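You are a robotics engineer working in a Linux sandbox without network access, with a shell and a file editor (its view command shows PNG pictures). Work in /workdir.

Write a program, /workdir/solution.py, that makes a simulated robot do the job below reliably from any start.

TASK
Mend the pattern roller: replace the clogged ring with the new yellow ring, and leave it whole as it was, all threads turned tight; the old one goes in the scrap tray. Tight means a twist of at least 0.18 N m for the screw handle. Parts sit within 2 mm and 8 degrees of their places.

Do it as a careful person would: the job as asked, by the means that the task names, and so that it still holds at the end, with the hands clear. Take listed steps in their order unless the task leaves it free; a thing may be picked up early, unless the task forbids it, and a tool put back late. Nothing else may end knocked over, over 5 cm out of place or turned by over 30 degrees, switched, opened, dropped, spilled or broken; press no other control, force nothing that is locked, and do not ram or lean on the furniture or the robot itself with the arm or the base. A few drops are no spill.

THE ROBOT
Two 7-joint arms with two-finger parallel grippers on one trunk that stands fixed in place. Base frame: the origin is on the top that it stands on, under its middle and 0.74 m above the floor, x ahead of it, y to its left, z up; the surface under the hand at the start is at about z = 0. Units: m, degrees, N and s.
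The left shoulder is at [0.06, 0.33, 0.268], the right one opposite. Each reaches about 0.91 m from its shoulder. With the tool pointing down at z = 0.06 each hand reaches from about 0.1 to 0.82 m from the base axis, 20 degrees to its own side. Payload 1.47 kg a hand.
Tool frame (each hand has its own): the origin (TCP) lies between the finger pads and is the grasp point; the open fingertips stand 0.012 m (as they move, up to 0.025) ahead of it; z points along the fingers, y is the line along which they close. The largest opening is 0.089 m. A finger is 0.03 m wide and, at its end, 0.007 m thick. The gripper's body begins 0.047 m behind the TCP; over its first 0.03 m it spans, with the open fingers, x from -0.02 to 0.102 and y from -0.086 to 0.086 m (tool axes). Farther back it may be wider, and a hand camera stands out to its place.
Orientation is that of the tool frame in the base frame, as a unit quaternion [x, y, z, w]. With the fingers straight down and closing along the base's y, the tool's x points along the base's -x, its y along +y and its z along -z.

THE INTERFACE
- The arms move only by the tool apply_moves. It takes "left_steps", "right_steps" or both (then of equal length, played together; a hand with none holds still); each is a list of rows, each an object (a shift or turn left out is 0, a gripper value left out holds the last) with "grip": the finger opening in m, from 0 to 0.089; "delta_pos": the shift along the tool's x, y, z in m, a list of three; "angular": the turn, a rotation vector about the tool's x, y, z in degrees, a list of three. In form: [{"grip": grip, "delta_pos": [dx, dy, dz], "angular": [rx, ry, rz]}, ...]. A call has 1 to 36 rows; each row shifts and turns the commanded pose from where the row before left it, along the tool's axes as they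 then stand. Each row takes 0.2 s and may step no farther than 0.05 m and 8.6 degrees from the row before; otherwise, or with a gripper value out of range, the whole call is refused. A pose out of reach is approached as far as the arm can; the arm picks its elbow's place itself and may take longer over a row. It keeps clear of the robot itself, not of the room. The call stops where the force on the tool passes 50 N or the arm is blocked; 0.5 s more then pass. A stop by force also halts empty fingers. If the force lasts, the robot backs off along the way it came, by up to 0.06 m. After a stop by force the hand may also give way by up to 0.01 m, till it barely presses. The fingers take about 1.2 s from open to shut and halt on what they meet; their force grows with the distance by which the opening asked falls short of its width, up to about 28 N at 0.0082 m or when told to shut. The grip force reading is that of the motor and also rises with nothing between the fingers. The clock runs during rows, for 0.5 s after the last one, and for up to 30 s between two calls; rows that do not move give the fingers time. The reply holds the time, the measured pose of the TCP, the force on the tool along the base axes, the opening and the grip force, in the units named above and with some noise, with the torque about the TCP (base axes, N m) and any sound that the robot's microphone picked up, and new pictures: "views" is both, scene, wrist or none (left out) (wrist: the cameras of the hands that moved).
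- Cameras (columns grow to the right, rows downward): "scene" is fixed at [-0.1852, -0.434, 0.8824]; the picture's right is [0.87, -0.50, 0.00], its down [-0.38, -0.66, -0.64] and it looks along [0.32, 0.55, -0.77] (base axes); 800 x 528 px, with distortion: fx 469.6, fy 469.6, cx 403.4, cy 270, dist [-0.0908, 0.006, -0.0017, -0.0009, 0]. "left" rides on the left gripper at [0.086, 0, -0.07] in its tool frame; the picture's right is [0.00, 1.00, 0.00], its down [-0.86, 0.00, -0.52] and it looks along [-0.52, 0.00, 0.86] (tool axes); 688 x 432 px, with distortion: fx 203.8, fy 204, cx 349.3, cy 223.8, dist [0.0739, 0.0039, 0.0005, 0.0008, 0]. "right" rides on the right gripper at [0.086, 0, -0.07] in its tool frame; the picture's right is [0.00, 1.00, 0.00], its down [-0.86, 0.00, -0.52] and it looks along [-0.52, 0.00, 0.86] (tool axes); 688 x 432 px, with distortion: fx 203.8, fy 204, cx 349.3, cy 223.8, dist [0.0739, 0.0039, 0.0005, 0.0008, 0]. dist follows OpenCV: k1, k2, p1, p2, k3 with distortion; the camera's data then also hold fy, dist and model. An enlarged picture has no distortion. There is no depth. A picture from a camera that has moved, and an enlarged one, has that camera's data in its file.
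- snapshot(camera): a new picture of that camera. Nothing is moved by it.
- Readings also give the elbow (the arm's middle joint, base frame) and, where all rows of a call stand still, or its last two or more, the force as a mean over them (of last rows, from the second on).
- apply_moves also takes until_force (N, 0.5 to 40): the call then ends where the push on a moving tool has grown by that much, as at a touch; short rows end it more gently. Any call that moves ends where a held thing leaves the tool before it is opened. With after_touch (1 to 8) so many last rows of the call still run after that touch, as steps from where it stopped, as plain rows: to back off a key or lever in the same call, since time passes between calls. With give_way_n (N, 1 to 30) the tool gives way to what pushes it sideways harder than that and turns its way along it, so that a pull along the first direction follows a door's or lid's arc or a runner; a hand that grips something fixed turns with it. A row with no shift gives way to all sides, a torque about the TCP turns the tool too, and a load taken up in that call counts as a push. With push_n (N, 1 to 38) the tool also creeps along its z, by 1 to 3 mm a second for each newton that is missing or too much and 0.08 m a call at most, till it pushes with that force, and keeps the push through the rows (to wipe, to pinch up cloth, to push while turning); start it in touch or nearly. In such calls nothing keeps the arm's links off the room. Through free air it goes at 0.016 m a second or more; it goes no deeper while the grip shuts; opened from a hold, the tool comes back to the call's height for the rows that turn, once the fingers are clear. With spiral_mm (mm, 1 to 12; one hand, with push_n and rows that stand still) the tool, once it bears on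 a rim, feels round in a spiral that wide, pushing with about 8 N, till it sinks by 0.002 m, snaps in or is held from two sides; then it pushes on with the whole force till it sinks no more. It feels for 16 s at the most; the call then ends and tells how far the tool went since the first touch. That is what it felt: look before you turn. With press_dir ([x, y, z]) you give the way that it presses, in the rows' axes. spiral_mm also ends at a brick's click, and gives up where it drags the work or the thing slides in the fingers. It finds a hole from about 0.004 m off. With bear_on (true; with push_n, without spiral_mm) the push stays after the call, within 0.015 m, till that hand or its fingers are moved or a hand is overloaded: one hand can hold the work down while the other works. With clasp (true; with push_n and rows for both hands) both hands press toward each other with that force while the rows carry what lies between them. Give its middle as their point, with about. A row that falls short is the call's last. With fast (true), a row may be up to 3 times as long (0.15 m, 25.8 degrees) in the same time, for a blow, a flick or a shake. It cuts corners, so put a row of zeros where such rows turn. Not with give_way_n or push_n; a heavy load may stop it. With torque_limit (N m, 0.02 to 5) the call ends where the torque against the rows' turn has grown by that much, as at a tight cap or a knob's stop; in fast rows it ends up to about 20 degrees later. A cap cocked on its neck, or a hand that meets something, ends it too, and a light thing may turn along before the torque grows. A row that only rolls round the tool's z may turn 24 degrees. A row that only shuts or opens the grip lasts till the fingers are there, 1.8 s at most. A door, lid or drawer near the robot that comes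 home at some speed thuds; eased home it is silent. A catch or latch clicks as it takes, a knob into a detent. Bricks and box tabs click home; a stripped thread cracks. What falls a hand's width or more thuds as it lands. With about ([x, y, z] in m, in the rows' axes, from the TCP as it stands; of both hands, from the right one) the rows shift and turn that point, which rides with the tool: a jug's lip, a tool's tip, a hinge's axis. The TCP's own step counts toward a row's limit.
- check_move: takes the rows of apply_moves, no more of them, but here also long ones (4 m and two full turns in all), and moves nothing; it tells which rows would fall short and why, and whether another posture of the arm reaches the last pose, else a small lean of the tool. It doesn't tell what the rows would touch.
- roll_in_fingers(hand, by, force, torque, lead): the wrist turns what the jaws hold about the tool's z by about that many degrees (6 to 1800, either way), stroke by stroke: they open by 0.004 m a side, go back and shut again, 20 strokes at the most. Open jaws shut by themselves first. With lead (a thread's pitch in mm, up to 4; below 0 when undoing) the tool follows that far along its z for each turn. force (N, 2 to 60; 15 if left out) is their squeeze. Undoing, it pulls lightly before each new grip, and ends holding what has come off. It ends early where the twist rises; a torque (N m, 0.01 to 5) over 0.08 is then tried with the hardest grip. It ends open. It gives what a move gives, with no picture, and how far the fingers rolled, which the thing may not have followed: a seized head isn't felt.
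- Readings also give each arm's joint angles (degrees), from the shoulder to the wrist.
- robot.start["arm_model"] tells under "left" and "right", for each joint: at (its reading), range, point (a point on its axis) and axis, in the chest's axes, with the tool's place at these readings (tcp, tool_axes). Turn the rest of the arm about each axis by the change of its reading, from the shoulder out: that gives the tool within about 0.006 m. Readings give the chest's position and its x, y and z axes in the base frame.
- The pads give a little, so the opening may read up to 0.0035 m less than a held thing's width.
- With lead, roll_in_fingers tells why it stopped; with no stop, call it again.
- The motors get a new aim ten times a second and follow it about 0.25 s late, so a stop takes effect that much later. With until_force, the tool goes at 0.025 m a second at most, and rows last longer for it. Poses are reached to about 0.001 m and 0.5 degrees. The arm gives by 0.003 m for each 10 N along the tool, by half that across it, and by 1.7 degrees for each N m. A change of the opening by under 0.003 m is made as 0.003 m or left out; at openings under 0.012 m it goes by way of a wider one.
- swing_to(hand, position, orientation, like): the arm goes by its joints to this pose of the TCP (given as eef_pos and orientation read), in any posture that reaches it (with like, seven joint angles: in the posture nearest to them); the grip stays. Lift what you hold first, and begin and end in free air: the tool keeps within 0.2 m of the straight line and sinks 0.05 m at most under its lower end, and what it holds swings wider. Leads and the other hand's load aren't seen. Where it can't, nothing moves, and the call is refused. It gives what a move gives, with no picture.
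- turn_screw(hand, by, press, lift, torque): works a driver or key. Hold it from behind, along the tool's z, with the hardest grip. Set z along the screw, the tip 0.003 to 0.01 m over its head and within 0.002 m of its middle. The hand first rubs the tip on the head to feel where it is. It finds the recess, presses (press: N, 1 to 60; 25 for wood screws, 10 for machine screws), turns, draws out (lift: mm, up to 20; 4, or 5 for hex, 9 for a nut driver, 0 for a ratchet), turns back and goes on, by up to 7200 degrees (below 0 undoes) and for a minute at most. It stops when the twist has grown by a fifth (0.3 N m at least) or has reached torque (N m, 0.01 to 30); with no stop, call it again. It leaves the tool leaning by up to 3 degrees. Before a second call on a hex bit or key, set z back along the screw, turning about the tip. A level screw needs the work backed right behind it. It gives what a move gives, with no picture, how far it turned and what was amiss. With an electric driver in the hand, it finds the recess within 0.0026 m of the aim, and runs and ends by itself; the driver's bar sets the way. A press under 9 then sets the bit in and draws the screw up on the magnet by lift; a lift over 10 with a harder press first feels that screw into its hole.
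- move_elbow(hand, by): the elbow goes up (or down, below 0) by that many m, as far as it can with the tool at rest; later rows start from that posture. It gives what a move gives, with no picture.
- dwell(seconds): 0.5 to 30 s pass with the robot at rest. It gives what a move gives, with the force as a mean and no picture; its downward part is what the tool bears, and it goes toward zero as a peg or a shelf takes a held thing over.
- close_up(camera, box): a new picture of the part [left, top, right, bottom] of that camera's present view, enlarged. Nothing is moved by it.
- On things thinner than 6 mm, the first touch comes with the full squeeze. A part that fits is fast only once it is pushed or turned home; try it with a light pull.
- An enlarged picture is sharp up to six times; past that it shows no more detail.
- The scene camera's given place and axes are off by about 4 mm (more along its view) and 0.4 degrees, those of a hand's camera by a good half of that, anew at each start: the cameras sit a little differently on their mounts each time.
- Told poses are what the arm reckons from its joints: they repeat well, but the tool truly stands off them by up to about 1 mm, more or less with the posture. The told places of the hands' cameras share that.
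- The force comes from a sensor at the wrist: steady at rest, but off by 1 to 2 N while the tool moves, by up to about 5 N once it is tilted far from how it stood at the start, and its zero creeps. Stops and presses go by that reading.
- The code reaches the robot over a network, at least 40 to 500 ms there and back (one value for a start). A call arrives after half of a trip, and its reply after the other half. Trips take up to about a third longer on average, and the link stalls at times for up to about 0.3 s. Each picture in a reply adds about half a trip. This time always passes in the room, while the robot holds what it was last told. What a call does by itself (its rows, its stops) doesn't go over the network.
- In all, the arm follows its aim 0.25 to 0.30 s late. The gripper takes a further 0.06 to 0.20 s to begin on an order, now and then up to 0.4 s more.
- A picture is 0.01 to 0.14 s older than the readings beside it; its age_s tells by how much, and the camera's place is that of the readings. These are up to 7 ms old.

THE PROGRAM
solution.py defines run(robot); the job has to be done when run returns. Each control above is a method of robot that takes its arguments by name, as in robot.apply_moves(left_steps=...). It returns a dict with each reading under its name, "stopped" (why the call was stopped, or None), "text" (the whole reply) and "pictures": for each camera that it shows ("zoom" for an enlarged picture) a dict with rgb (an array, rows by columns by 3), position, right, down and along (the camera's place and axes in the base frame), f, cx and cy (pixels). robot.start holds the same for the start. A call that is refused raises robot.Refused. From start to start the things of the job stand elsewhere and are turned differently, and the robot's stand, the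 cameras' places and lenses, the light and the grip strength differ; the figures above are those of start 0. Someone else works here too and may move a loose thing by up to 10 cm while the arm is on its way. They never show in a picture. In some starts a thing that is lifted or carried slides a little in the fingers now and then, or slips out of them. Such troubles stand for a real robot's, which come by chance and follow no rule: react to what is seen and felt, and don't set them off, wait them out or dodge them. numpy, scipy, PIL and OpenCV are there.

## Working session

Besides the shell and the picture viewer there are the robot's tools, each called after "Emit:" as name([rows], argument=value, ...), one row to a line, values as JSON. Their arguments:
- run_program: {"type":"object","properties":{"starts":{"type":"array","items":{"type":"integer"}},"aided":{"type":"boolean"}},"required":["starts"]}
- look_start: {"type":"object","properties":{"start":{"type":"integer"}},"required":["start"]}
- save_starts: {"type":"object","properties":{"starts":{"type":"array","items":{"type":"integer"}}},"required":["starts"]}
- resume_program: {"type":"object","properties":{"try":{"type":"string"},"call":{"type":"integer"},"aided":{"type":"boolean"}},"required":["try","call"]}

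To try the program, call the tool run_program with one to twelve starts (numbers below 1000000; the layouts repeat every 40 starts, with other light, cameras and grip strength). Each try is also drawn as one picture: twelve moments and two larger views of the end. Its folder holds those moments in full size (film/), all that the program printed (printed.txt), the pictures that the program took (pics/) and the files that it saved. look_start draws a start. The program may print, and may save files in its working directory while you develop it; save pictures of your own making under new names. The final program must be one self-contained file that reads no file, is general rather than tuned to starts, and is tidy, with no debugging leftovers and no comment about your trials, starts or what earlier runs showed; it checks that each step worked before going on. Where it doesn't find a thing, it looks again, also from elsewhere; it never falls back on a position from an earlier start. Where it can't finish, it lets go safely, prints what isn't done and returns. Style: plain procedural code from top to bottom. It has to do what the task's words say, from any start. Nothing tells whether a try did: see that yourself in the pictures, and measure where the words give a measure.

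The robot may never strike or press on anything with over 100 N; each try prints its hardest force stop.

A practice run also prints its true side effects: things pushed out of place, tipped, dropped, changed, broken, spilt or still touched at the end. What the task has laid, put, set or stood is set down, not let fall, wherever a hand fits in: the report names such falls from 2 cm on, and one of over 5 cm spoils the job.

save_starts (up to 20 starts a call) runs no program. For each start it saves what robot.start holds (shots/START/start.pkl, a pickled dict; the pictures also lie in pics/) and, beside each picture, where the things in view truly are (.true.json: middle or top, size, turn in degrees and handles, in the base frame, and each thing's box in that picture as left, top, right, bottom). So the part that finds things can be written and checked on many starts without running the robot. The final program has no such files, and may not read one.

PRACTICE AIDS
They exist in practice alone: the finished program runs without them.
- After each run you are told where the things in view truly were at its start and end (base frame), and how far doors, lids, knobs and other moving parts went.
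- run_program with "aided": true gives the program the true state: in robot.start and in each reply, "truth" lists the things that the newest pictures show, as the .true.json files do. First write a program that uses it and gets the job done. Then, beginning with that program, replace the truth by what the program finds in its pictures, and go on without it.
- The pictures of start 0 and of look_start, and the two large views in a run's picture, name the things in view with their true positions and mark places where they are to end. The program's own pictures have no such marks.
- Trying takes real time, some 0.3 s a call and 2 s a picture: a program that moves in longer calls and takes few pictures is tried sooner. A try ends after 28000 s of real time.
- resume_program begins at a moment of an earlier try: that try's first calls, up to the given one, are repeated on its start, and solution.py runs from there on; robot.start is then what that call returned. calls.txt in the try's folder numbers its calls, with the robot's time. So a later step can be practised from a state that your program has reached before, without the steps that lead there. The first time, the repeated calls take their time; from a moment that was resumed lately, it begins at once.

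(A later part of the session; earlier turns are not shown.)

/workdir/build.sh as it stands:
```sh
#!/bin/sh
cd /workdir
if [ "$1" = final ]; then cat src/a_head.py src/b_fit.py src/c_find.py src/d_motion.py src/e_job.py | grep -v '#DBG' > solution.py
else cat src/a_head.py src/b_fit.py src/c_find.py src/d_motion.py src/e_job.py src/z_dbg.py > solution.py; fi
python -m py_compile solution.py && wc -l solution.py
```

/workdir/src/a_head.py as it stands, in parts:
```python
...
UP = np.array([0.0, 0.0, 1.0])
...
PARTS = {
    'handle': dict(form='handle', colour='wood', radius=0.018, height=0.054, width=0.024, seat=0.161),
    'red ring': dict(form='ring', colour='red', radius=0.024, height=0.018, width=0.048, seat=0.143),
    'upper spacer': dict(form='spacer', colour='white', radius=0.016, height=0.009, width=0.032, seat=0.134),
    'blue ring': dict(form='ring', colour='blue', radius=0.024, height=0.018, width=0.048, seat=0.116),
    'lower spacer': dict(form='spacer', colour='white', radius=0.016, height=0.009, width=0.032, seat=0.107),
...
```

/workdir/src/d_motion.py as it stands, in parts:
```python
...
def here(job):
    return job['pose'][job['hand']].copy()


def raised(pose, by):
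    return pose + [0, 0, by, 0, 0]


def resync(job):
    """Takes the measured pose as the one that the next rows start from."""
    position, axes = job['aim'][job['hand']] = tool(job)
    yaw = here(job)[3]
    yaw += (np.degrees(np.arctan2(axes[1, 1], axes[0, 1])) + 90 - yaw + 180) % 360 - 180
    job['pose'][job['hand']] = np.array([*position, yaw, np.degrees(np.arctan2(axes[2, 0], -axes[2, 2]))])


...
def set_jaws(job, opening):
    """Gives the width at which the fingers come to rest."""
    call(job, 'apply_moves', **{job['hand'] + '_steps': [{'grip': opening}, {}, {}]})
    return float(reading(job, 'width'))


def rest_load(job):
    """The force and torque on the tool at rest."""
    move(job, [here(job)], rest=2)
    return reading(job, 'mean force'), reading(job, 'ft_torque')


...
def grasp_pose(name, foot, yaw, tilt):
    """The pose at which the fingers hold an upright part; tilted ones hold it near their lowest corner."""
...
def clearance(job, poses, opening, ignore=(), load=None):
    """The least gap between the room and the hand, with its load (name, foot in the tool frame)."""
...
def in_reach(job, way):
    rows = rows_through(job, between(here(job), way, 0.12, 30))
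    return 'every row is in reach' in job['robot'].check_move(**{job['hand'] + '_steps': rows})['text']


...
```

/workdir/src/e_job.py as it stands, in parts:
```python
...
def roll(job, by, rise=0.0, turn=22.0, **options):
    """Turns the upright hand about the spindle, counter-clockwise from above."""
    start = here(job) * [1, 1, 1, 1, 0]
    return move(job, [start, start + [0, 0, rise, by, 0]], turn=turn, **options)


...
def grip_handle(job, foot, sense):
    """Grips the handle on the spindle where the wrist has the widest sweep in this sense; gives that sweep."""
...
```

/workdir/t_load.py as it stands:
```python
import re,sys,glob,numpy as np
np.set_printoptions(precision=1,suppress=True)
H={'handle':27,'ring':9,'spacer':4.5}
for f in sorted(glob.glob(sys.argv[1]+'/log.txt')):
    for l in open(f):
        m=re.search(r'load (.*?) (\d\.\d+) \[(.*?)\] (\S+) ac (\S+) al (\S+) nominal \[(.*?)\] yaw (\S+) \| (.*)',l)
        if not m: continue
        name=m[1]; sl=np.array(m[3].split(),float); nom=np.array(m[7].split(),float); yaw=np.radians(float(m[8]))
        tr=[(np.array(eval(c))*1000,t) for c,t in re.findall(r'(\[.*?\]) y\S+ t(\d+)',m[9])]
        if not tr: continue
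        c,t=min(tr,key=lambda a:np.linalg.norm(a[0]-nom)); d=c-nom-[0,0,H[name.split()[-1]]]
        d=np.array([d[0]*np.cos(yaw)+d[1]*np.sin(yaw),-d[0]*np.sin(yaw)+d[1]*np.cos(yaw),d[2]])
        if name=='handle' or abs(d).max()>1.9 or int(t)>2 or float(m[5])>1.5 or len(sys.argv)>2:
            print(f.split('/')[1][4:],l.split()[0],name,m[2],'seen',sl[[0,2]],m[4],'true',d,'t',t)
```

```bash
cd /workdir && cat > src/x_probe.py <<'E'

def unscrew(job):
    grip_handle(job, job['axis'] + PARTS['handle']['seat'] * UP, 1)
    def many(n):
        return np.array([rest_load(job)[1][2] for _ in range(n)])
    line = ''
    for i in range(22):
        roll(job, 1.5 if i < 6 else 4); o = many(2); line += f"{here(job)[3]:.0f}:{o.round(2)} "
    print(line)
    set_jaws(job, 0.04)
    raise SystemExit
_run = run
def run(robot):
    try: _run(robot)
    except SystemExit: pass
E
cat src/a_head.py src/b_fit.py src/c_find.py src/d_motion.py src/e_job.py src/z_dbg.py src/x_probe.py > solution.py
```

```text
(no output)
```

Emit:
run_program(starts=[39], aided=true)

```text
start 39: the program ran to its end; ended at 157 s after 121 calls; force stops 0; side effects: none; picture: runs/022_start39/film.png
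truly, at the start (base frame, m): green ring middle [0.13, 0.09, 0.071], turned -90.0 degrees; spacer middle [0.13, 0.09, 0.084], turned -90.0 degrees; yellow ring middle [0.093, -0.03, 0.009], turned -41.0 degrees; blue ring middle [0.13, 0.09, 0.125], turned -90.0 degrees; red ring middle [0.13, 0.09, 0.152], turned -90.0 degrees; screw handle middle [0.13, 0.09, 0.188], turned -90.0 degrees; clogged ring middle [0.13, 0.09, 0.098], turned -90.0 degrees; scrap top [0.155, -0.164, 0.004], turned 140.0 degrees; pattern roller leaflet middle [0.391, 0.187, 0.133], turned -76.0 degrees; roller spindle middle [0.13, 0.09, 0.091], turned -90.0 degrees; green page middle [0.17, -0.485, 0.018], turned -90.0 degrees; scrap tray middle [0.155, -0.164, 0.011], turned 140.0 degrees; blue page middle [0.17, -0.575, 0.018], turned -90.0 degrees
truly, at the end (base frame, m): green ring middle [0.13, 0.09, 0.071], turned -87.0 degrees; yellow ring middle [0.093, -0.03, 0.009], turned -41.0 degrees; blue ring middle [0.13, 0.09, 0.125], turned -85.0 degrees; red ring middle [0.13, 0.09, 0.152], turned -84.0 degrees; screw handle middle [0.13, 0.09, 0.188], turned -17.0 degrees; clogged ring middle [0.13, 0.09, 0.098], turned -87.0 degrees; scrap top [0.155, -0.164, 0.004], turned 140.0 degrees; roller spindle middle [0.13, 0.09, 0.091], turned -87.0 degrees; pattern roller leaflet middle [0.391, 0.187, 0.133], turned -76.0 degrees; scrap tray middle [0.155, -0.164, 0.011], turned 140.0 degrees; jumbo hangtag middle [0.125, 0.87, 0.017], turned -90.0 degrees; oblong tile middle [0.15, 0.72, 0.006], turned -55.0 degrees; round tile middle [0.07, 0.72, 0.006], turned -90.0 degrees; arched tile middle [0.15, 0.65, 0.006], turned -110.0 degrees; square tile middle [0.07, 0.65, 0.006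], turned -65.0 degrees; hangtag leaflet middle [0.439, 0.87, 0.133], turned -90.0 degrees
yellow grasp [  0.093  -0.039   0.03  120.     40.   ]
2:[0.   0.01] 3:[-0.05 -0.05] 5:[-0.1  -0.08] 6:[-0.08 -0.07] 8:[-0.08 -0.07] 9:[-0.08 -0.06] 13:[-0.04 -0.04] 17:[-0.04 -0.03] 21:[-0.03 -0.02] 25:[-0.02 -0.02] 29:[-0.03 -0.03] 33:[-0.01 -0.01] 37:[-0.03 -0.02] 41:[-0.02 -0.03] 45:[-0.03 -0.02] 49:[-0.03 -0.03] 53:[-0.03 -0.02] 57:[-0.01 -0.01] 61:[-0.02 -0.03] 65:[-0.02 -0.02] 69:[-0.01 -0.02] 73:[-0.02 -0.02]
```

```bash
cd /workdir && ./build.sh && grep -l "slipped" runs/0*/printed.txt; grep -c "" runs/020_start3/log.txt; python t_load.py 'runs/020_*' x | awk '{print $1,$3,$4,$5,$6,$7,$8,$9,$10,$11,$12,$13,$14,$15,$16,$17}' | grep -E "handle|yellow" | cut -c1-100 | head -30
```

```text
1287 solution.py
runs/013_start5/printed.txt
runs/017_start3/printed.txt
60
start10 handle 0.52 seen [-0.3 1. ] -1.5 true [ 0.2 -0.5 0.5] t 0 
start10 yellow ring 0.78 seen [0.9 2.3] -3.1 true [ 0.7 -0. -0.3] t 0 
start10 handle 0.59 seen [0.3 1.4] 0.5 true [ 0.9 -0.4 0.2] t 1  
start17 handle 0.55 seen [0. 0.8] -0.3 true [0.9 0.3 0.7] t 0   
start17 yellow ring 0.72 seen [1.5 2.2] -2.4 true [ 0.6 -0.8 -0. ] t 0
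start17 handle 0.54 seen [0.3 1.2] 1.2 true [1.3 0.5 0.5] t 0   
start23 handle 0.53 seen [-0.8 0.1] -0.5 true [ 0.7 -0.1 -0.4] t 1  
start23 yellow ring 0.72 seen [1.1 1.6] -3.0 true [ 1.3 0.7 -0.2] t 0 
start23 handle 0.5 seen [-0. -0.2] 0.3 true [ 1.2 0.4 -0.2] t 0  
start3 handle 0.55 seen [ 0. -4.7] -0.5 true [-0. 0.7 -5.1] t 0  
start3 yellow ring 0.71 seen [1. 1.] -1.4 true [-0.3 0.2 -0.3] t 0  
start3 handle 0.53 seen [0. 0.8] 0.8 true [ 0.4 0.1 -0.4] t 0  
start30 handle 0.56 seen [0. 0.8] -1.2 true [0.1 0.2 0.2] t 0   
start30 yellow ring 0.71 seen [2.4 2.2] -0.3 true [-0.1 0.9 -0.2] t 1  
start30 handle 0.55 seen [0.8 1.6] 1.1 true [0.4 0. 0.5] t 0   
start35 handle 0.56 seen [-0.3 0.2] -0.8 true [-0.1 -0.4 0.1] t 0   
start35 yellow ring 0.77 seen [-0.2 1.6] -1.1 true [-0.7 -0.3 0.2] t 0  
start35 handle 0.58 seen [-0.2 0.3] 0.6 true [-0.6 0.7 -0.5] t 0   
start39 handle 0.48 seen [0.1 0.5] -1.8 true [-1.1 -0.2 0.7] t 0   
start39 yellow ring 0.74 seen [1.1 2. ] -2.7 true [-0.5 -0.3 -0.5] t 0 
start39 handle 0.49 seen [-0. 0.7] 0.5 true [-0.6 -1. -0.4] t 0   
start9 handle 0.51 seen [-0.1 -0.5] -1.5 true [0.1 0.6 0.5] t 0   
start9 yellow ring 0.59 seen [-0.2 0.1] 0.8 true [0.8 0.1 0.4] t 0  
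start9 handle 0.51 seen [0.1 0.3] 0.8 true [-0.2 -0.2 -0.4] t 0   
```

Emit:
run_program(starts=[16,20,22,24,25,26,27,28,29,32,34,36], aided=true)

```text
start 16: the program ran to its end; ended at 971 s after 505 calls; force stops 0; side effects: none; picture: runs/023_start16/film.png
truly, at the start (base frame, m): green ring middle [0.13, 0.14, 0.071], turned -90.0 degrees; yellow ring middle [0.162, 0.0, 0.009], turned 121.0 degrees; blue ring middle [0.13, 0.14, 0.125], turned -90.0 degrees; red ring middle [0.13, 0.14, 0.152], turned -90.0 degrees; screw handle middle [0.13, 0.14, 0.188], turned -90.0 degrees; clogged ring middle [0.13, 0.14, 0.098], turned -90.0 degrees; scrap top [0.08, -0.16, 0.004], turned -90.0 degrees; pattern roller leaflet middle [0.37, 0.068, 0.133], turned -96.0 degrees
truly, at the end (base frame, m): green ring middle [0.13, 0.14, 0.071], turned -93.0 degrees; yellow ring middle [0.13, 0.14, 0.098], turned 123.0 degrees; blue ring middle [0.13, 0.14, 0.125], turned -92.0 degrees; red ring middle [0.13, 0.141, 0.152], turned -94.0 degrees; screw handle middle [0.13, 0.14, 0.188], turned 14.0 degrees; clogged ring middle [0.081, -0.161, 0.013], turned 12.0 degrees; scrap top [0.08, -0.16, 0.004], turned -90.0 degrees; pattern roller leaflet middle [0.37, 0.068, 0.133], turned -96.0 degrees; oblong tile middle [0.15, 0.77, 0.006], turned -55.0 degrees; arched tile middle [0.15, 0.7, 0.006], turned -110.0 degrees; jumbo hangtag middle [0.125, 0.92, 0.017], turned -90.0 degrees; triangular tile middle [0.152, 0.631, 0.006], turned -70.0 degrees; scrap tray middle [0.08, -0.16, 0.011], turned -90.0 degrees; hangtag leaflet middle [0.439, 0.92, 0.133], turned -90.0 degrees
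yellow grasp [  0.164  -0.006   0.03  105.     40.   ]
tight [0.32 0.3  0.37] 2213.008 | [0.13, 0.14, 0.188] y14.0 t0
The roller is mended: the yellow ring is in, the handle is tight, the clogged ring is in the tray.

start 20: the program ran to its end; ended at 916 s after 494 calls; force stops 0; side effects: none; picture: runs/023_start20/film.png
truly, at the start (base frame, m): green ring middle [0.18, 0.09, 0.071], turned -90.0 degrees; yellow ring middle [0.293, 0.048, 0.009], turned 39.0 degrees; blue ring middle [0.18, 0.09, 0.125], turned -90.0 degrees; red ring middle [0.18, 0.09, 0.152], turned -90.0 degrees; screw handle middle [0.18, 0.09, 0.188], turned -90.0 degrees; clogged ring middle [0.18, 0.09, 0.098], turned -90.0 degrees; scrap top [0.196, -0.134, 0.004], turned 54.0 degrees; pattern roller leaflet middle [0.464, 0.079, 0.133], turned -96.0 degrees; scrap tray middle [0.196, -0.134, 0.011], turned 54.0 degrees; roller spindle middle [0.18, 0.09, 0.091], turned -90.0 degrees
truly, at the end (base frame, m): green ring middle [0.18, 0.09, 0.071], turned -93.0 degrees; yellow ring middle [0.18, 0.09, 0.098], turned 55.0 degrees; blue ring middle [0.18, 0.09, 0.125], turned -93.0 degrees; red ring middle [0.18, 0.09, 0.152], turned -93.0 degrees; screw handle middle [0.18, 0.09, 0.188], turned 7.0 degrees; clogged ring middle [0.194, -0.133, 0.013], turned -63.0 degrees; scrap top [0.196, -0.134, 0.004], turned 54.0 degrees; roller spindle middle [0.18, 0.09, 0.091], turned -93.0 degrees; pattern roller leaflet middle [0.464, 0.079, 0.133], turned -96.0 degrees; jumbo hangtag middle [0.175, 0.87, 0.017], turned -90.0 degrees; oblong tile middle [0.2, 0.72, 0.006], turned -55.0 degrees; scrap tray middle [0.196, -0.134, 0.011], turned 54.0 degrees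; arched tile middle [0.2, 0.65, 0.006], turned -110.0 degrees; oval tile middle [0.12, 0.58, 0.006], turned -120.0 degrees; triangular tile middle [0.202, 0.581, 0.006], turned -70.0 degrees
yellow grasp [ 0.286  0.038  0.03  90.    40.   ]
SLID clogged ring 0.64 [2.183 0.029 3.687] -9.5 nominal [ 192.993 -131.984   75.178] | [0.193, -0.132, 0.084] y-64.0 t1
tight [0.34 0.31 0.39] 2215.748 | [0.18, 0.09, 0.188] y7.0 t0
The roller is mended: the yellow ring is in, the handle is tight, the clogged ring is in the tray.

start 22: the program ran to its end; ended at 974 s after 517 calls; force stops 0; side effects: none; picture: runs/023_start22/film.png
truly, at the start (base frame, m): green ring middle [0.13, 0.14, 0.071], turned -90.0 degrees; yellow ring middle [0.229, 0.0, 0.009], turned 173.0 degrees; blue ring middle [0.13, 0.14, 0.125], turned -90.0 degrees; red ring middle [0.13, 0.14, 0.152], turned -90.0 degrees; screw handle middle [0.13, 0.14, 0.188], turned -90.0 degrees; clogged ring middle [0.13, 0.14, 0.098], turned -90.0 degrees; pattern roller leaflet middle [0.451, 0.009, 0.133], turned -92.0 degrees; roller spindle middle [0.13, 0.14, 0.091], turned -90.0 degrees; triangular tile middle [0.152, 0.631, 0.006], turned -70.0 degrees
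truly, at the end (base frame, m): green ring middle [0.13, 0.14, 0.071], turned -93.0 degrees; yellow ring middle [0.13, 0.14, 0.098], turned 157.0 degrees; blue ring middle [0.13, 0.14, 0.125], turned -92.0 degrees; red ring middle [0.13, 0.14, 0.152], turned -93.0 degrees; screw handle middle [0.13, 0.14, 0.188], turned 13.0 degrees; clogged ring middle [0.083, -0.158, 0.013], turned -16.0 degrees; scrap top [0.08, -0.16, 0.004], turned -90.0 degrees; roller spindle middle [0.13, 0.14, 0.091], turned -93.0 degrees; oblong tile middle [0.15, 0.77, 0.006], turned -55.0 degrees; pattern roller leaflet middle [0.451, 0.009, 0.133], turned -92.0 degrees; round tile middle [0.07, 0.77, 0.006], turned -90.0 degrees; arched tile middle [0.15, 0.7, 0.006], turned -110.0 degrees; jumbo hangtag middle [0.125, 0.92, 0.017], turned -90.0 degrees; square tile middle [0.07, 0.7, 0.006], turned -65.0 degrees; triangular tile middle [0.152, 0.631, 0.006], turned -70.0 degrees; oval tile middle [0.07, 0.63, 0.006], turned -120.0 degrees
yellow grasp [  0.231  -0.009   0.03  120.     40.   ]
tight [0.34 0.18 0.41] 2211.523 | [0.13, 0.14, 0.188] y13.0 t0
The roller is mended: the yellow ring is in, the handle is tight, the clogged ring is in the tray.

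start 24: the program ran to its end; ended at 856 s after 518 calls; force stops 0; side effects: none; picture: runs/023_start24/film.png
truly, at the start (base frame, m): green ring middle [0.13, 0.14, 0.071], turned -90.0 degrees; yellow ring middle [0.112, -0.041, 0.009], turned 164.0 degrees; blue ring middle [0.13, 0.14, 0.125], turned -90.0 degrees; red ring middle [0.13, 0.14, 0.152], turned -90.0 degrees; screw handle middle [0.13, 0.14, 0.188], turned -90.0 degrees; clogged ring middle [0.13, 0.14, 0.098], turned -90.0 degrees; scrap top [0.08, -0.16, 0.004], turned -90.0 degrees; pattern roller leaflet middle [0.414, 0.075, 0.133], turned -87.0 degrees
truly, at the end (base frame, m): green ring middle [0.13, 0.14, 0.071], turned -93.0 degrees; yellow ring middle [0.131, 0.14, 0.098], turned 136.0 degrees; blue ring middle [0.13, 0.14, 0.125], turned -92.0 degrees; red ring middle [0.13, 0.141, 0.152], turned -93.0 degrees; screw handle middle [0.13, 0.14, 0.188], turned 6.0 degrees; clogged ring middle [0.083, -0.163, 0.013], turned -18.0 degrees; scrap top [0.08, -0.16, 0.004], turned -90.0 degrees; pattern roller leaflet middle [0.414, 0.075, 0.133], turned -87.0 degrees; oblong tile middle [0.15, 0.77, 0.006], turned -55.0 degrees; round tile middle [0.07, 0.77, 0.006], turned -90.0 degrees; arched tile middle [0.15, 0.7, 0.006], turned -110.0 degrees; jumbo hangtag middle [0.125, 0.92, 0.017], turned -90.0 degrees; square tile middle [0.07, 0.7, 0.006], turned -65.0 degrees; triangular tile middle [0.152, 0.631, 0.006], turned -70.0 degrees; oval tile middle [0.07, 0.63, 0.006], turned -120.0 degrees; scrap tray middle [0.08, -0.16, 0.011], turned -90.0 degrees
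yellow grasp [  0.118  -0.048   0.03  135.     40.   ]
SLID handle 0.6 [ 0.034 -0.017 -3.359] -0.8 nominal [240.085 191.504  69.4  ] | [0.238, 0.192, 0.092] y60.0 t0
tight [0.3  0.44 0.33] 2217.565 | [0.13, 0.14, 0.188] y6.0 t0
The roller is mended: the yellow ring is in, the handle is tight, the clogged ring is in the tray.

start 25: the program ran to its end; ended at 794 s after 506 calls; force stops 0; side effects: none; picture: runs/023_start25/film.png
truly, at the start (base frame, m): green ring middle [0.18, 0.04, 0.071], turned -90.0 degrees; yellow ring middle [0.274, -0.081, 0.009], turned 13.0 degrees; blue ring middle [0.18, 0.04, 0.125], turned -90.0 degrees; red ring middle [0.18, 0.04, 0.152], turned -90.0 degrees; screw handle middle [0.18, 0.04, 0.188], turned -90.0 degrees; clogged ring middle [0.18, 0.04, 0.098], turned -90.0 degrees; scrap top [0.222, -0.193, 0.004], turned 17.0 degrees; pattern roller leaflet middle [0.49, 0.086, 0.133], turned -87.0 degrees; scrap tray middle [0.222, -0.193, 0.011], turned 17.0 degrees; roller spindle middle [0.18, 0.04, 0.091], turned -90.0 degrees
truly, at the end (base frame, m): green ring middle [0.18, 0.04, 0.071], turned -93.0 degrees; yellow ring middle [0.18, 0.04, 0.098], turned 13.0 degrees; blue ring middle [0.18, 0.041, 0.125], turned -94.0 degrees; red ring middle [0.18, 0.04, 0.152], turned -93.0 degrees; screw handle middle [0.18, 0.04, 0.188], turned 4.0 degrees; clogged ring middle [0.214, -0.19, 0.013], turned -63.0 degrees; scrap top [0.222, -0.193, 0.004], turned 17.0 degrees; jumbo hangtag middle [0.175, 0.82, 0.017], turned -90.0 degrees; pattern roller leaflet middle [0.49, 0.086, 0.133], turned -87.0 degrees; oblong tile middle [0.2, 0.67, 0.006], turned -55.0 degrees; square tile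 middle [0.12, 0.6, 0.006], turned -65.0 degrees; arched tile middle [0.2, 0.6, 0.006], turned -110.0 degrees
yellow grasp [  0.266  -0.084   0.03  105.     40.   ]
tight [0.31 0.35 0.37] 2219.747 | [0.18, 0.04, 0.188] y4.0 t0
The roller is mended: the yellow ring is in, the handle is tight, the clogged ring is in the tray.

start 26: the program ran to its end; ended at 853 s after 499 calls; force stops 0; side effects: none; picture: runs/023_start26/film.png
truly, at the start (base frame, m): green ring middle [0.13, 0.14, 0.071], turned -90.0 degrees; yellow ring middle [0.22, -0.025, 0.009], turned 121.0 degrees; blue ring middle [0.13, 0.14, 0.125], turned -90.0 degrees; red ring middle [0.13, 0.14, 0.152], turned -90.0 degrees; screw handle middle [0.13, 0.14, 0.188], turned -90.0 degrees; clogged ring middle [0.13, 0.14, 0.098], turned -90.0 degrees; pattern roller leaflet middle [0.452, 0.138, 0.133], turned -86.0 degrees
truly, at the end (base frame, m): green ring middle [0.13, 0.14, 0.071], turned -90.0 degrees; yellow ring middle [0.13, 0.14, 0.098], turned 94.0 degrees; blue ring middle [0.13, 0.14, 0.125], turned -85.0 degrees; red ring middle [0.13, 0.14, 0.152], turned -92.0 degrees; screw handle middle [0.13, 0.14, 0.188], turned 13.0 degrees; clogged ring middle [0.077, -0.161, 0.013], turned -16.0 degrees; scrap top [0.08, -0.16, 0.004], turned -90.0 degrees; pattern roller leaflet middle [0.452, 0.138, 0.133], turned -86.0 degrees; oblong tile middle [0.15, 0.77, 0.006], turned -55.0 degrees; round tile middle [0.07, 0.77, 0.006], turned -90.0 degrees; arched tile middle [0.15, 0.7, 0.006], turned -110.0 degrees; jumbo hangtag middle [0.125, 0.92, 0.017], turned -90.0 degrees; square tile middle [0.07, 0.7, 0.006], turned -65.0 degrees; triangular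 tile middle [0.152, 0.631, 0.006], turned -70.0 degrees; oval tile middle [0.07, 0.63, 0.006], turned -120.0 degrees; scrap tray middle [0.08, -0.16, 0.011], turned -90.0 degrees
yellow grasp [  0.22   -0.028   0.03  135.     40.   ]
tight [0.29 0.42 0.41] 2217.056 | [0.13, 0.14, 0.188] y13.0 t0
The roller is mended: the yellow ring is in, the handle is tight, the clogged ring is in the tray.

start 27: the program ran to its end; ended at 940 s after 598 calls; force stops 0; side effects: none; picture: runs/023_start27/film.png
truly, at the start (base frame, m): green ring middle [0.18, 0.09, 0.071], turned -90.0 degrees; yellow ring middle [0.252, -0.029, 0.009], turned 5.0 degrees; blue ring middle [0.18, 0.09, 0.125], turned -90.0 degrees; red ring middle [0.18, 0.09, 0.152], turned -90.0 degrees; screw handle middle [0.18, 0.09, 0.188], turned -90.0 degrees; clogged ring middle [0.18, 0.09, 0.098], turned -90.0 degrees; scrap top [0.226, -0.163, 0.004], turned -88.0 degrees; pattern roller leaflet middle [0.448, 0.009, 0.133], turned -103.0 degrees; roller spindle middle [0.18, 0.09, 0.091], turned -90.0 degrees; scrap tray middle [0.226, -0.163, 0.011], turned -88.0 degrees
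truly, at the end (base frame, m): green ring middle [0.18, 0.09, 0.071], turned -93.0 degrees; yellow ring middle [0.18, 0.09, 0.098], turned 22.0 degrees; blue ring middle [0.18, 0.089, 0.125], turned 161.0 degrees; red ring middle [0.18, 0.09, 0.152], turned -94.0 degrees; screw handle middle [0.18, 0.09, 0.188], turned 8.0 degrees; clogged ring middle [0.224, -0.166, 0.013], turned -89.0 degrees; scrap top [0.226, -0.163, 0.004], turned -88.0 degrees; roller spindle middle [0.18, 0.09, 0.091], turned -93.0 degrees; pattern roller leaflet middle [0.448, 0.009, 0.133], turned -103.0 degrees; jumbo hangtag middle [0.175, 0.87, 0.017], turned -90.0 degrees; oblong tile middle [0.2, 0.72, 0.006], turned -55.0 degrees; arched tile middle [0.2, 0.65, 0.006], turned -110.0 degrees; scrap tray middle [0.226, -0.163, 0.011], turned -88.0 degrees; oval tile middle [0.12, 0.58, 0.006], turned -120.0 degrees; triangular tile middle [0.202, 0.581, 0.006], turned -70.0 degrees
yellow grasp [ 0.246 -0.038  0.03  90.    40.   ]
SLID handle 0.54 [ 0.055 -0.03  -5.529] -1.5 nominal [296.514 119.795  69.601] | [0.296, 0.12, 0.092] y60.0 t0
Looking again: the arm did not get through (None)
   at 419.2 [ 0.245 -0.038  0.148 89.71  39.919] None | [0.252, -0.029, 0.009] y5.0 t0
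Looking again: the fingers did not close on the blue ring
   at 544.5 [  0.281   0.191   0.026 149.982   0.   ] None | [0.313, 0.277, 0.009] y-88.0 t0
odd grasp blue ring [  0.305   0.273   0.03  164.982 -20.   ]
tight [0.29 0.33 0.4 ] 2219.725 | [0.18, 0.09, 0.188] y8.0 t0
The roller is mended: the yellow ring is in, the handle is tight, the clogged ring is in the tray.

start 28: the program ran to its end; ended at 802 s after 507 calls; force stops 0; side effects: none; picture: runs/023_start28/film.png
truly, at the start (base frame, m): green ring middle [0.13, 0.14, 0.071], turned -90.0 degrees; yellow ring middle [0.184, -0.003, 0.009], turned -113.0 degrees; blue ring middle [0.13, 0.14, 0.125], turned -90.0 degrees; red ring middle [0.13, 0.14, 0.152], turned -90.0 degrees; screw handle middle [0.13, 0.14, 0.188], turned -90.0 degrees; clogged ring middle [0.13, 0.14, 0.098], turned -90.0 degrees; scrap top [0.08, -0.16, 0.004], turned -90.0 degrees; pattern roller leaflet middle [0.435, 0.015, 0.133], turned -85.0 degrees; triangular tile middle [0.152, 0.631, 0.006], turned -70.0 degrees; oval tile middle [0.07, 0.63, 0.006], turned -120.0 degrees
truly, at the end (base frame, m): green ring middle [0.13, 0.14, 0.071], turned -93.0 degrees; yellow ring middle [0.129, 0.14, 0.098], turned -143.0 degrees; blue ring middle [0.129, 0.14, 0.125], turned -93.0 degrees; red ring middle [0.13, 0.14, 0.152], turned -94.0 degrees; screw handle middle [0.13, 0.14, 0.188], turned 11.0 degrees; clogged ring middle [0.077, -0.16, 0.013], turned -32.0 degrees; scrap top [0.08, -0.16, 0.004], turned -90.0 degrees; pattern roller leaflet middle [0.435, 0.015, 0.133], turned -85.0 degrees; oblong tile middle [0.15, 0.77, 0.006], turned -55.0 degrees; round tile middle [0.07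, 0.77, 0.006], turned -90.0 degrees; arched tile middle [0.15, 0.7, 0.006], turned -110.0 degrees; jumbo hangtag middle [0.125, 0.92, 0.017], turned -90.0 degrees; square tile middle [0.07, 0.7, 0.006], turned -65.0 degrees; triangular tile middle [0.152, 0.631, 0.006], turned -70.0 degrees; oval tile middle [0.07, 0.63, 0.006], turned -120.0 degrees; scrap tray middle [0.08, -0.16, 0.011], turned -90.0 degrees
yellow grasp [  0.184  -0.008   0.03  135.     40.   ]
tight [0.33 0.28 0.36] 2218.37 | [0.13, 0.14, 0.188] y11.0 t0
The roller is mended: the yellow ring is in, the handle is tight, the clogged ring is in the tray.

start 29: the program ran to its end; ended at 811 s after 501 calls; force stops 0; side effects: none; picture: runs/023_start29/film.png
truly, at the start (base frame, m): green ring middle [0.13, 0.04, 0.071], turned -90.0 degrees; yellow ring middle [0.233, -0.01, 0.009], turned -53.0 degrees; blue ring middle [0.13, 0.04, 0.125], turned -90.0 degrees; red ring middle [0.13, 0.04, 0.152], turned -90.0 degrees; screw handle middle [0.13, 0.04, 0.188], turned -90.0 degrees; clogged ring middle [0.13, 0.04, 0.098], turned -90.0 degrees; scrap top [0.153, -0.172, 0.004], turned 46.0 degrees; pattern roller leaflet middle [0.405, 0.111, 0.133], turned -85.0 degrees; roller spindle middle [0.13, 0.04, 0.091], turned -90.0 degrees
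truly, at the end (base frame, m): green ring middle [0.13, 0.04, 0.071], turned -92.0 degrees; yellow ring middle [0.13, 0.04, 0.098], turned -51.0 degrees; blue ring middle [0.129, 0.04, 0.125], turned -93.0 degrees; red ring middle [0.129, 0.04, 0.152], turned -94.0 degrees; screw handle middle [0.13, 0.04, 0.188], turned 7.0 degrees; clogged ring middle [0.146, -0.17, 0.013], turned -49.0 degrees; scrap top [0.153, -0.172, 0.004], turned 46.0 degrees; roller spindle middle [0.13, 0.04, 0.091], turned -93.0 degrees; pattern roller leaflet middle [0.405, 0.111, 0.133], turned -85.0 degrees; jumbo hangtag middle [0.125, 0.82, 0.017], turned -90.0 degrees; oblong tile middle [0.15, 0.67, 0.006], turned -55.0 degrees; round tile middle [0.07, 0.67, 0.006], turned -90.0 degrees; hangtag leaflet middle [0.439, 0.82, 0.133], turned -90.0 degrees; arched tile middle [0.15, 0.6, 0.006], turned -110.0 degrees; scrap tray middle [0.153, -0.172, 0.011], turned 46.0 degrees; square tile middle [0.07, 0.6, 0.006], turned -65.0 degrees
yellow grasp [  0.228  -0.018   0.03  105.     40.   ]
tight [0.3  0.34 0.35] 2216.863 | [0.13, 0.04, 0.188] y7.0 t0
The roller is mended: the yellow ring is in, the handle is tight, the clogged ring is in the tray.

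start 32: the program ran to its end; ended at 906 s after 531 calls; force stops 0; side effects: none; picture: runs/023_start32/film.png
truly, at the start (base frame, m): green ring middle [0.18, 0.09, 0.071], turned -90.0 degrees; spacer middle [0.18, 0.09, 0.084], turned -90.0 degrees; yellow ring middle [0.221, -0.052, 0.009], turned -76.0 degrees; spacer middle [0.18, 0.09, 0.111], turned -90.0 degrees; blue ring middle [0.18, 0.09, 0.125], turned -90.0 degrees; spacer middle [0.18, 0.09, 0.138], turned -90.0 degrees; red ring middle [0.18, 0.09, 0.152], turned -90.0 degrees; screw handle middle [0.18, 0.09, 0.188], turned -90.0 degrees; clogged ring middle [0.18, 0.09, 0.098], turned -90.0 degrees; scrap top [0.205, -0.169, 0.004], turned -180.0 degrees; pattern roller leaflet middle [0.429, 0.213, 0.133], turned -99.0 degrees; roller spindle middle [0.18, 0.09, 0.091], turned -90.0 degrees; scrap tray middle [0.205, -0.169, 0.011], turned -180.0 degrees
truly, at the end (base frame, m): green ring middle [0.18, 0.09, 0.071], turned -92.0 degrees; spacer middle [0.18, 0.09, 0.084], turned -92.0 degrees; yellow ring middle [0.18, 0.091, 0.098], turned -105.0 degrees; spacer middle [0.18, 0.09, 0.111], turned -93.0 degrees; blue ring middle [0.18, 0.09, 0.125], turned -93.0 degrees; spacer middle [0.18, 0.091, 0.138], turned -94.0 degrees; red ring middle [0.18, 0.09, 0.152], turned -93.0 degrees; screw handle middle [0.18, 0.09, 0.188], turned 12.0 degrees; clogged ring middle [0.202, -0.17, 0.013], turned -49.0 degrees; scrap top [0.205, -0.169, 0.004], turned -180.0 degrees; roller spindle middle [0.18, 0.09, 0.091], turned -93.0 degrees; pattern roller leaflet middle [0.429, 0.213, 0.133], turned -99.0 degrees; jumbo hangtag middle [0.175, 0.87, 0.017], turned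 -90.0 degrees; round tile middle [0.12, 0.72, 0.006], turned -90.0 degrees; oblong tile middle [0.2, 0.72, 0.006], turned -55.0 degrees; square tile middle [0.12, 0.65, 0.006], turned -65.0 degrees
yellow grasp [  0.22   -0.056   0.03  135.     40.   ]
MISSED handle 10.3 | [0.181, 0.093, 0.201] y60.0 t0
MISSED handle 10.1 | [0.179, 0.093, 0.201] y60.0 t0
MISSED handle 10.2 | [0.182, 0.091, 0.201] y60.0 t0
tight [0.25 0.38 0.48] 2213.411 | [0.18, 0.09, 0.188] y12.0 t0
The roller is mended: the yellow ring is in, the handle is tight, the clogged ring is in the tray.

start 34: the program ran to its end; ended at 790 s after 493 calls; force stops 0; side effects: none; picture: runs/023_start34/film.png
truly, at the start (base frame, m): green ring middle [0.18, 0.09, 0.071], turned -90.0 degrees; spacer middle [0.18, 0.09, 0.084], turned -90.0 degrees; yellow ring middle [0.171, -0.026, 0.009], turned 13.0 degrees; spacer middle [0.18, 0.09, 0.111], turned -90.0 degrees; blue ring middle [0.18, 0.09, 0.125], turned -90.0 degrees; spacer middle [0.18, 0.09, 0.138], turned -90.0 degrees; red ring middle [0.18, 0.09, 0.152], turned -90.0 degrees; screw handle middle [0.18, 0.09, 0.188], turned -90.0 degrees; clogged ring middle [0.18, 0.09, 0.098], turned -90.0 degrees; scrap top [0.217, -0.167, 0.004], turned 133.0 degrees; pattern roller leaflet middle [0.441, 0.181, 0.133], turned -74.0 degrees; roller spindle middle [0.18, 0.09, 0.091], turned -90.0 degrees; scrap tray middle [0.217, -0.167, 0.011], turned 133.0 degrees
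truly, at the end (base frame, m): green ring middle [0.18, 0.09, 0.071], turned -92.0 degrees; spacer middle [0.18, 0.09, 0.084], turned -92.0 degrees; yellow ring middle [0.18, 0.091, 0.098], turned -16.0 degrees; spacer middle [0.18, 0.091, 0.111], turned -92.0 degrees; blue ring middle [0.18, 0.091, 0.125], turned -92.0 degrees; spacer middle [0.18, 0.091, 0.138], turned -92.0 degrees; red ring middle [0.18, 0.091, 0.152], turned -88.0 degrees; screw handle middle [0.18, 0.09, 0.188], turned 11.0 degrees; clogged ring middle [0.218, -0.165, 0.013], turned -60.0 degrees; scrap top [0.217, -0.167, 0.004], turned 133.0 degrees; roller spindle middle [0.18, 0.09, 0.091], turned -93.0 degrees; pattern roller leaflet middle [0.441, 0.181, 0.133], turned -74.0 degrees; jumbo hangtag middle [0.175, 0.87, 0.017], turned -90.0 degrees; round tile middle [0.12, 0.72, 0.006], turned -90.0 degrees; oblong tile middle [0.2, 0.72, 0.006], turned -55.0 degrees; square tile middle [0.12, 0.65, 0.006], turned -65.0 degrees
yellow grasp [  0.176  -0.03    0.03  135.     40.   ]
SLID clogged ring 0.61 [ 2.61  -0.007  3.509] -9.1 nominal [ 217.53  -164.09    75.423] | [0.216, -0.163, 0.085] y-60.0 t0
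tight [0.33 0.3  0.38] 2214.745 | [0.18, 0.09, 0.188] y11.0 t0
The roller is mended: the yellow ring is in, the handle is tight, the clogged ring is in the tray.

start 36: the program ran to its end; ended at 805 s after 482 calls; force stops 0; side effects: none; picture: runs/023_start36/film.png
truly, at the start (base frame, m): green ring middle [0.18, 0.14, 0.071], turned -90.0 degrees; yellow ring middle [0.282, -0.027, 0.009], turned -12.0 degrees; blue ring middle [0.18, 0.14, 0.125], turned -90.0 degrees; red ring middle [0.18, 0.14, 0.152], turned -90.0 degrees; screw handle middle [0.18, 0.14, 0.188], turned -90.0 degrees; clogged ring middle [0.18, 0.14, 0.098], turned -90.0 degrees; scrap top [0.13, -0.16, 0.004], turned -90.0 degrees; pattern roller leaflet middle [0.471, 0.061, 0.133], turned -80.0 degrees; roller spindle middle [0.18, 0.14, 0.091], turned -90.0 degrees
truly, at the end (base frame, m): green ring middle [0.18, 0.14, 0.071], turned -93.0 degrees; yellow ring middle [0.18, 0.14, 0.098], turned -11.0 degrees; blue ring middle [0.18, 0.14, 0.125], turned -92.0 degrees; red ring middle [0.18, 0.14, 0.152], turned -93.0 degrees; screw handle middle [0.18, 0.14, 0.188], turned 34.0 degrees; clogged ring middle [0.127, -0.158, 0.013], turned -33.0 degrees; scrap top [0.13, -0.16, 0.004], turned -90.0 degrees; roller spindle middle [0.18, 0.14, 0.091], turned -93.0 degrees; round tile middle [0.12, 0.77, 0.006], turned -90.0 degrees; oblong tile middle [0.2, 0.77, 0.006], turned -55.0 degrees; pattern roller leaflet middle [0.471, 0.061, 0.133], turned -80.0 degrees; square tile middle [0.12, 0.7, 0.006], turned -65.0 degrees; arched tile middle [0.2, 0.7, 0.006], turned -110.0 degrees; jumbo hangtag middle [0.175, 0.92, 0.017], turned -90.0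 degrees; oval tile middle [0.12, 0.63, 0.006], turned -120.0 degrees; triangular tile middle [0.202, 0.631, 0.006], turned -70.0 degrees
yellow grasp [  0.28   -0.034   0.03  105.     40.   ]
tight [0.21 0.34 0.4 ] 2189.457 | [0.18, 0.14, 0.188] y34.0 t0
The roller is mended: the yellow ring is in, the handle is tight, the clogged ring is in the tray.
```

```bash
cd /workdir && grep -B3 -A6 "slipped" runs/013_start5/printed.txt | cut -c1-200; echo ----; grep -B1 -A12 "slipped" runs/017_start3/printed.txt | cut -c1-200; grep -n -B3 -A3 " at " runs/017_start3/log.txt | cut -c1-170 | sed -n 1,60p | tail -32
```

```text
SLID handle 0.55 [-1.852  0.    -0.906] 1.0 nominal [  70.589 -140.446  190.47 ] | [0.069, -0.14, 0.217] y-90.0 t0
SLID handle 0.58 [2.024 0.    0.   ] -0.3 nominal [  70.861 -140.251  191.419] | [0.071, -0.14, 0.218] y-90.0 t0
SLID handle 0.6 [1.964 0.    0.781] -0.5 nominal [  69.885 -139.943  189.719] | [0.07, -0.14, 0.218] y-90.0 t1
Looking again: the handle slipped out of the fingers
   at 18097.8 [ 0.047 -0.14   0.231 -0.229 -0.114] stopped in row 6 (left hand): the held thing left the tool; the commanded pose is now the measured one | [0.253, -0.202, 0.035] y7.0 t166
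Traceback (most recent call last):
----
   at 365.7 [  0.081   0.09    0.171 149.982   0.   ] None | [0.08, 0.09, 0.125] y-88.0 t0
Looking again: the handle slipped out of the fingers
   at 767.4 [  0.08    0.091   0.232 150.202   0.339] stopped in row 11 (right hand): the held thing left the tool; the commanded pose is now the measured one | [0.144, 0.246, 0.063] y160.0 t132
Looking again: neither hand can get at the handle
   at 813.6 [   0.3     0.1     0.38 -180.      0.  ] None | [0.143, 0.268, 0.016] y93.0 t94
Looking again: neither hand can get at the handle
   at 876.1 [   0.3     0.1     0.38 -180.      0.  ] None | [0.143, 0.268, 0.016] y93.0 t94
Looking again: neither hand can get at the handle
   at 935.9 [   0.3     0.1     0.38 -180.      0.  ] None | [0.143, 0.268, 0.016] y93.0 t94
Looking again: neither hand can get at the handle
   at 998.3 [   0.3     0.1     0.38 -180.      0.  ] None | [0.143, 0.268, 0.016] y93.0 t94
Looking again: neither hand can get at the handle
   at 1061.2 [   0.3     0.1     0.38 -180.      0.  ] None | [0.143, 0.268, 0.016] y93.0 t94
Stopped: the handle could not be brought to the spindle
14-312s #152 measure upper spacer 0.61 [ 80.083  91.301 134.   ] | [0.08, 0.09, 0.138] y-88.0 t0
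15-337s #167 load upper spacer 0.52 [-1.329  0.    -2.209] 1.2 ac 0.6 al 2.5 nominal [ 72.211 199.764  70.3  ] yaw -30.0 | [0.071, 0.2, 0.075] y92.0 t0
16-342s #169 set down upper spacer -0.7 | [0.071, 0.2, 0.005] y105.0 t0
17:350s #175    at 350.2 [  0.071   0.2     0.206 -29.907  -0.008] None | [0.08, 0.09, 0.125] y-88.0 t0
18:366s #196    at 365.7 [  0.081   0.09    0.171 149.982   0.   ] None | [0.08, 0.09, 0.125] y-88.0 t0
19-389s #214 find handle 0.92 [0.136 0.202] | [0.135, 0.199, 0.027] y90.0 t0
20-389s #214 find red ring 1.0 [0.166 0.046] | [0.168, 0.047, 0.009] y-27.0 t0
21-389s #214 find upper spacer 0.89 [0.074 0.198] | [0.071, 0.2, 0.005] y105.0 t0
--
52-743s #413 threaded red ring 3.6 [-0.42  0.08 -0.07] | [0.08, 0.091, 0.152] y-87.0 t0
53-748s #417 measure red ring 0.57 [ 79.194  91.865 143.   ] | [0.08, 0.09, 0.152] y-87.0 t0
54-755s #422 measure handle 0.48 [136.78 199.92   0.  ] | [0.135, 0.199, 0.027] y90.0 t0
55:767s #428    at 767.4 [  0.08    0.091   0.232 150.202   0.339] stopped in row 11 (right hand): the held thing left the tool; the commanded pose is now the measured on
56-791s #446 find clogged ring 0.98 [ 0.084 -0.138] | [0.084, -0.14, 0.013] y36.0 t0
57-791s #446 find handle 0.62 [0.146 0.264] | [0.143, 0.268, 0.016] y93.0 t94
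58:814s #452    at 813.6 [   0.3     0.1     0.38 -180.      0.  ] None | [0.143, 0.268, 0.016] y93.0 t94
59-853s #474 find handle 0.62 [0.146 0.264] | [0.143, 0.268, 0.016] y93.0 t94
60-853s #474 find clogged ring 0.99 [ 0.084 -0.138] | [0.084, -0.14, 0.013] y36.0 t0
61:876s #480    at 876.1 [   0.3     0.1     0.38 -180.      0.  ] None | [0.143, 0.268, 0.016] y93.0 t94
62-914s #502 find handle 0.63 [0.146 0.264] | [0.143, 0.268, 0.016] y93.0 t94
63-914s #502 find clogged ring 0.98 [ 0.084 -0.14 ] | [0.084, -0.14, 0.013] y36.0 t0
64:936s #508    at 935.9 [   0.3     0.1     0.38 -180.      0.  ] None | [0.143, 0.268, 0.016] y93.0 t94
65-975s #530 find handle 0.62 [0.146 0.264] | [0.143, 0.268, 0.016] y93.0 t94
66-975s #530 find clogged ring 0.99 [ 0.084 -0.14 ] | [0.084, -0.14, 0.013] y36.0 t0
67:998s #536    at 998.3 [   0.3     0.1     0.38 -180.      0.  ] None | [0.143, 0.268, 0.016] y93.0 t94
68-1038s #558 find handle 0.61 [0.146 0.264] | [0.143, 0.268, 0.016] y93.0 t94
69-1038s #558 find clogged ring 0.99 [ 0.084 -0.138] | [0.084, -0.14, 0.013] y36.0 t0
70:1061s #564    at 1061.2 [   0.3     0.1     0.38 -180.      0.  ] None | [0.143, 0.268, 0.016] y93.0 t94
```

```bash
cd /workdir && cat > src/x_probe.py <<'E'

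def run(robot):
    job = dict(robot=robot, read=dict(robot.start), aim={}, pose={}, hand='right', side=1, leaflets=[], tray=None, axis=None, loose={})
    job['pose']['right'] = np.array([0, 0, 0, 180.0, 0]); resync(job)
    yaws = range(-120, 241, 30)
    print('yaws', list(yaws))
    for p in ((0.08, 0.09), (0.13, 0.14), (0.18, 0.04), (0.18, 0.14)):
        line = []
        for tilt in (96, 76, -36, -56, -76, -96):
            marks = ''
            for yaw in yaws:
                low = grasp_pose('handle', np.array([*p, 0.165]), yaw, tilt)
                mid = np.array([0.2, 0.0, 0.26, yaw, 0])
                ok = in_reach(job, [mid, raised(low, 0.26 - low[2]), low])
                marks += '.' if not ok else 'Y' if clearance(job, [low], 0.04) > 0.008 else 'c'
            line.append(f'{tilt}:{marks}')
        print(p, ' '.join(line))
E
cat src/a_head.py src/b_fit.py src/c_find.py src/d_motion.py src/e_job.py src/z_dbg.py src/x_probe.py > solution.py
```

```text
(no output)
```

Emit:
resume_program(try="017_start30", call=22)

```text
start 30: the program ran to its end; ended at 53 s after 312 calls; force stops 0; side effects: none; picture: runs/024_start30/film.png
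truly, at the start (base frame, m): green ring middle [0.18, 0.04, 0.071], turned -90.0 degrees; yellow ring middle [0.226, 0.138, 0.009], turned -154.0 degrees; blue ring middle [0.18, 0.04, 0.125], turned -90.0 degrees; red ring middle [0.18, 0.04, 0.152], turned -90.0 degrees; screw handle middle [0.18, 0.04, 0.188], turned -90.0 degrees; clogged ring middle [0.18, 0.04, 0.098], turned -90.0 degrees; scrap top [0.217, -0.123, 0.004], turned 39.0 degrees; pattern roller leaflet middle [0.446, -0.018, 0.133], turned -100.0 degrees; roller spindle middle [0.18, 0.04, 0.091], turned -90.0 degrees; scrap tray middle [0.217, -0.123, 0.011], turned 39.0 degrees
truly, at the end (base frame, m): green ring middle [0.18, 0.04, 0.071], turned -90.0 degrees; yellow ring middle [0.226, 0.138, 0.009], turned -154.0 degrees; blue ring middle [0.18, 0.04, 0.125], turned -90.0 degrees; red ring middle [0.18, 0.04, 0.152], turned -90.0 degrees; screw handle middle [0.18, 0.04, 0.188], turned -90.0 degrees; clogged ring middle [0.18, 0.04, 0.098], turned -90.0 degrees; scrap top [0.217, -0.123, 0.004], turned 39.0 degrees; jumbo hangtag middle [0.175, 0.82, 0.017], turned -90.0 degrees; pattern roller leaflet middle [0.446, -0.018, 0.133], turned -100.0 degrees; round tile middle [0.12, 0.67, 0.006], turned -90.0 degrees; oblong tile middle [0.2, 0.67, 0.006], turned -55.0 degrees; scrap tray middle [0.217, -0.123, 0.011], turned 39.0 degrees; square tile middle [0.12, 0.6, 0.006], turned -65.0 degrees; arched tile middle [0.2, 0.6, 0.006], turned -110.0 degrees
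yaws [-120, -90, -60, -30, 0, 30, 60, 90, 120, 150, 180, 210, 240]
(0.08, 0.09) 96:...Y....YYYYc 76:...Y...YYYYYY -36:YYYYYYY.YY..Y -56:.YYYYYY..Y..Y -76:.cYYYYY..Y... -96:..YYYYc..Y...
(0.13, 0.14) 96:...c...cYYcY. 76:...Y..YYYYcY. -36:YYYYYYY..YYYY -56:YYYYYY...YY.Y -76:cYYYcY...Y..c -96:.cYYcY...c...
(0.18, 0.04) 96:...Y...cYcccY 76:Yc.Y.Y.YYcccY -36:YYYYYYYYYYYYY -56:YYYcccYY.Y.Y. -76:.YYcccYc.Y.c. -96:..YcccY..Y.c.
(0.18, 0.14) 96:.......YYcc.. 76:....Y.YYYccc. -36:YYYYYYYY.YYYY -56:YYYccc....YYY -76:YYYccc....Y.Y -96:.YYcc........
```

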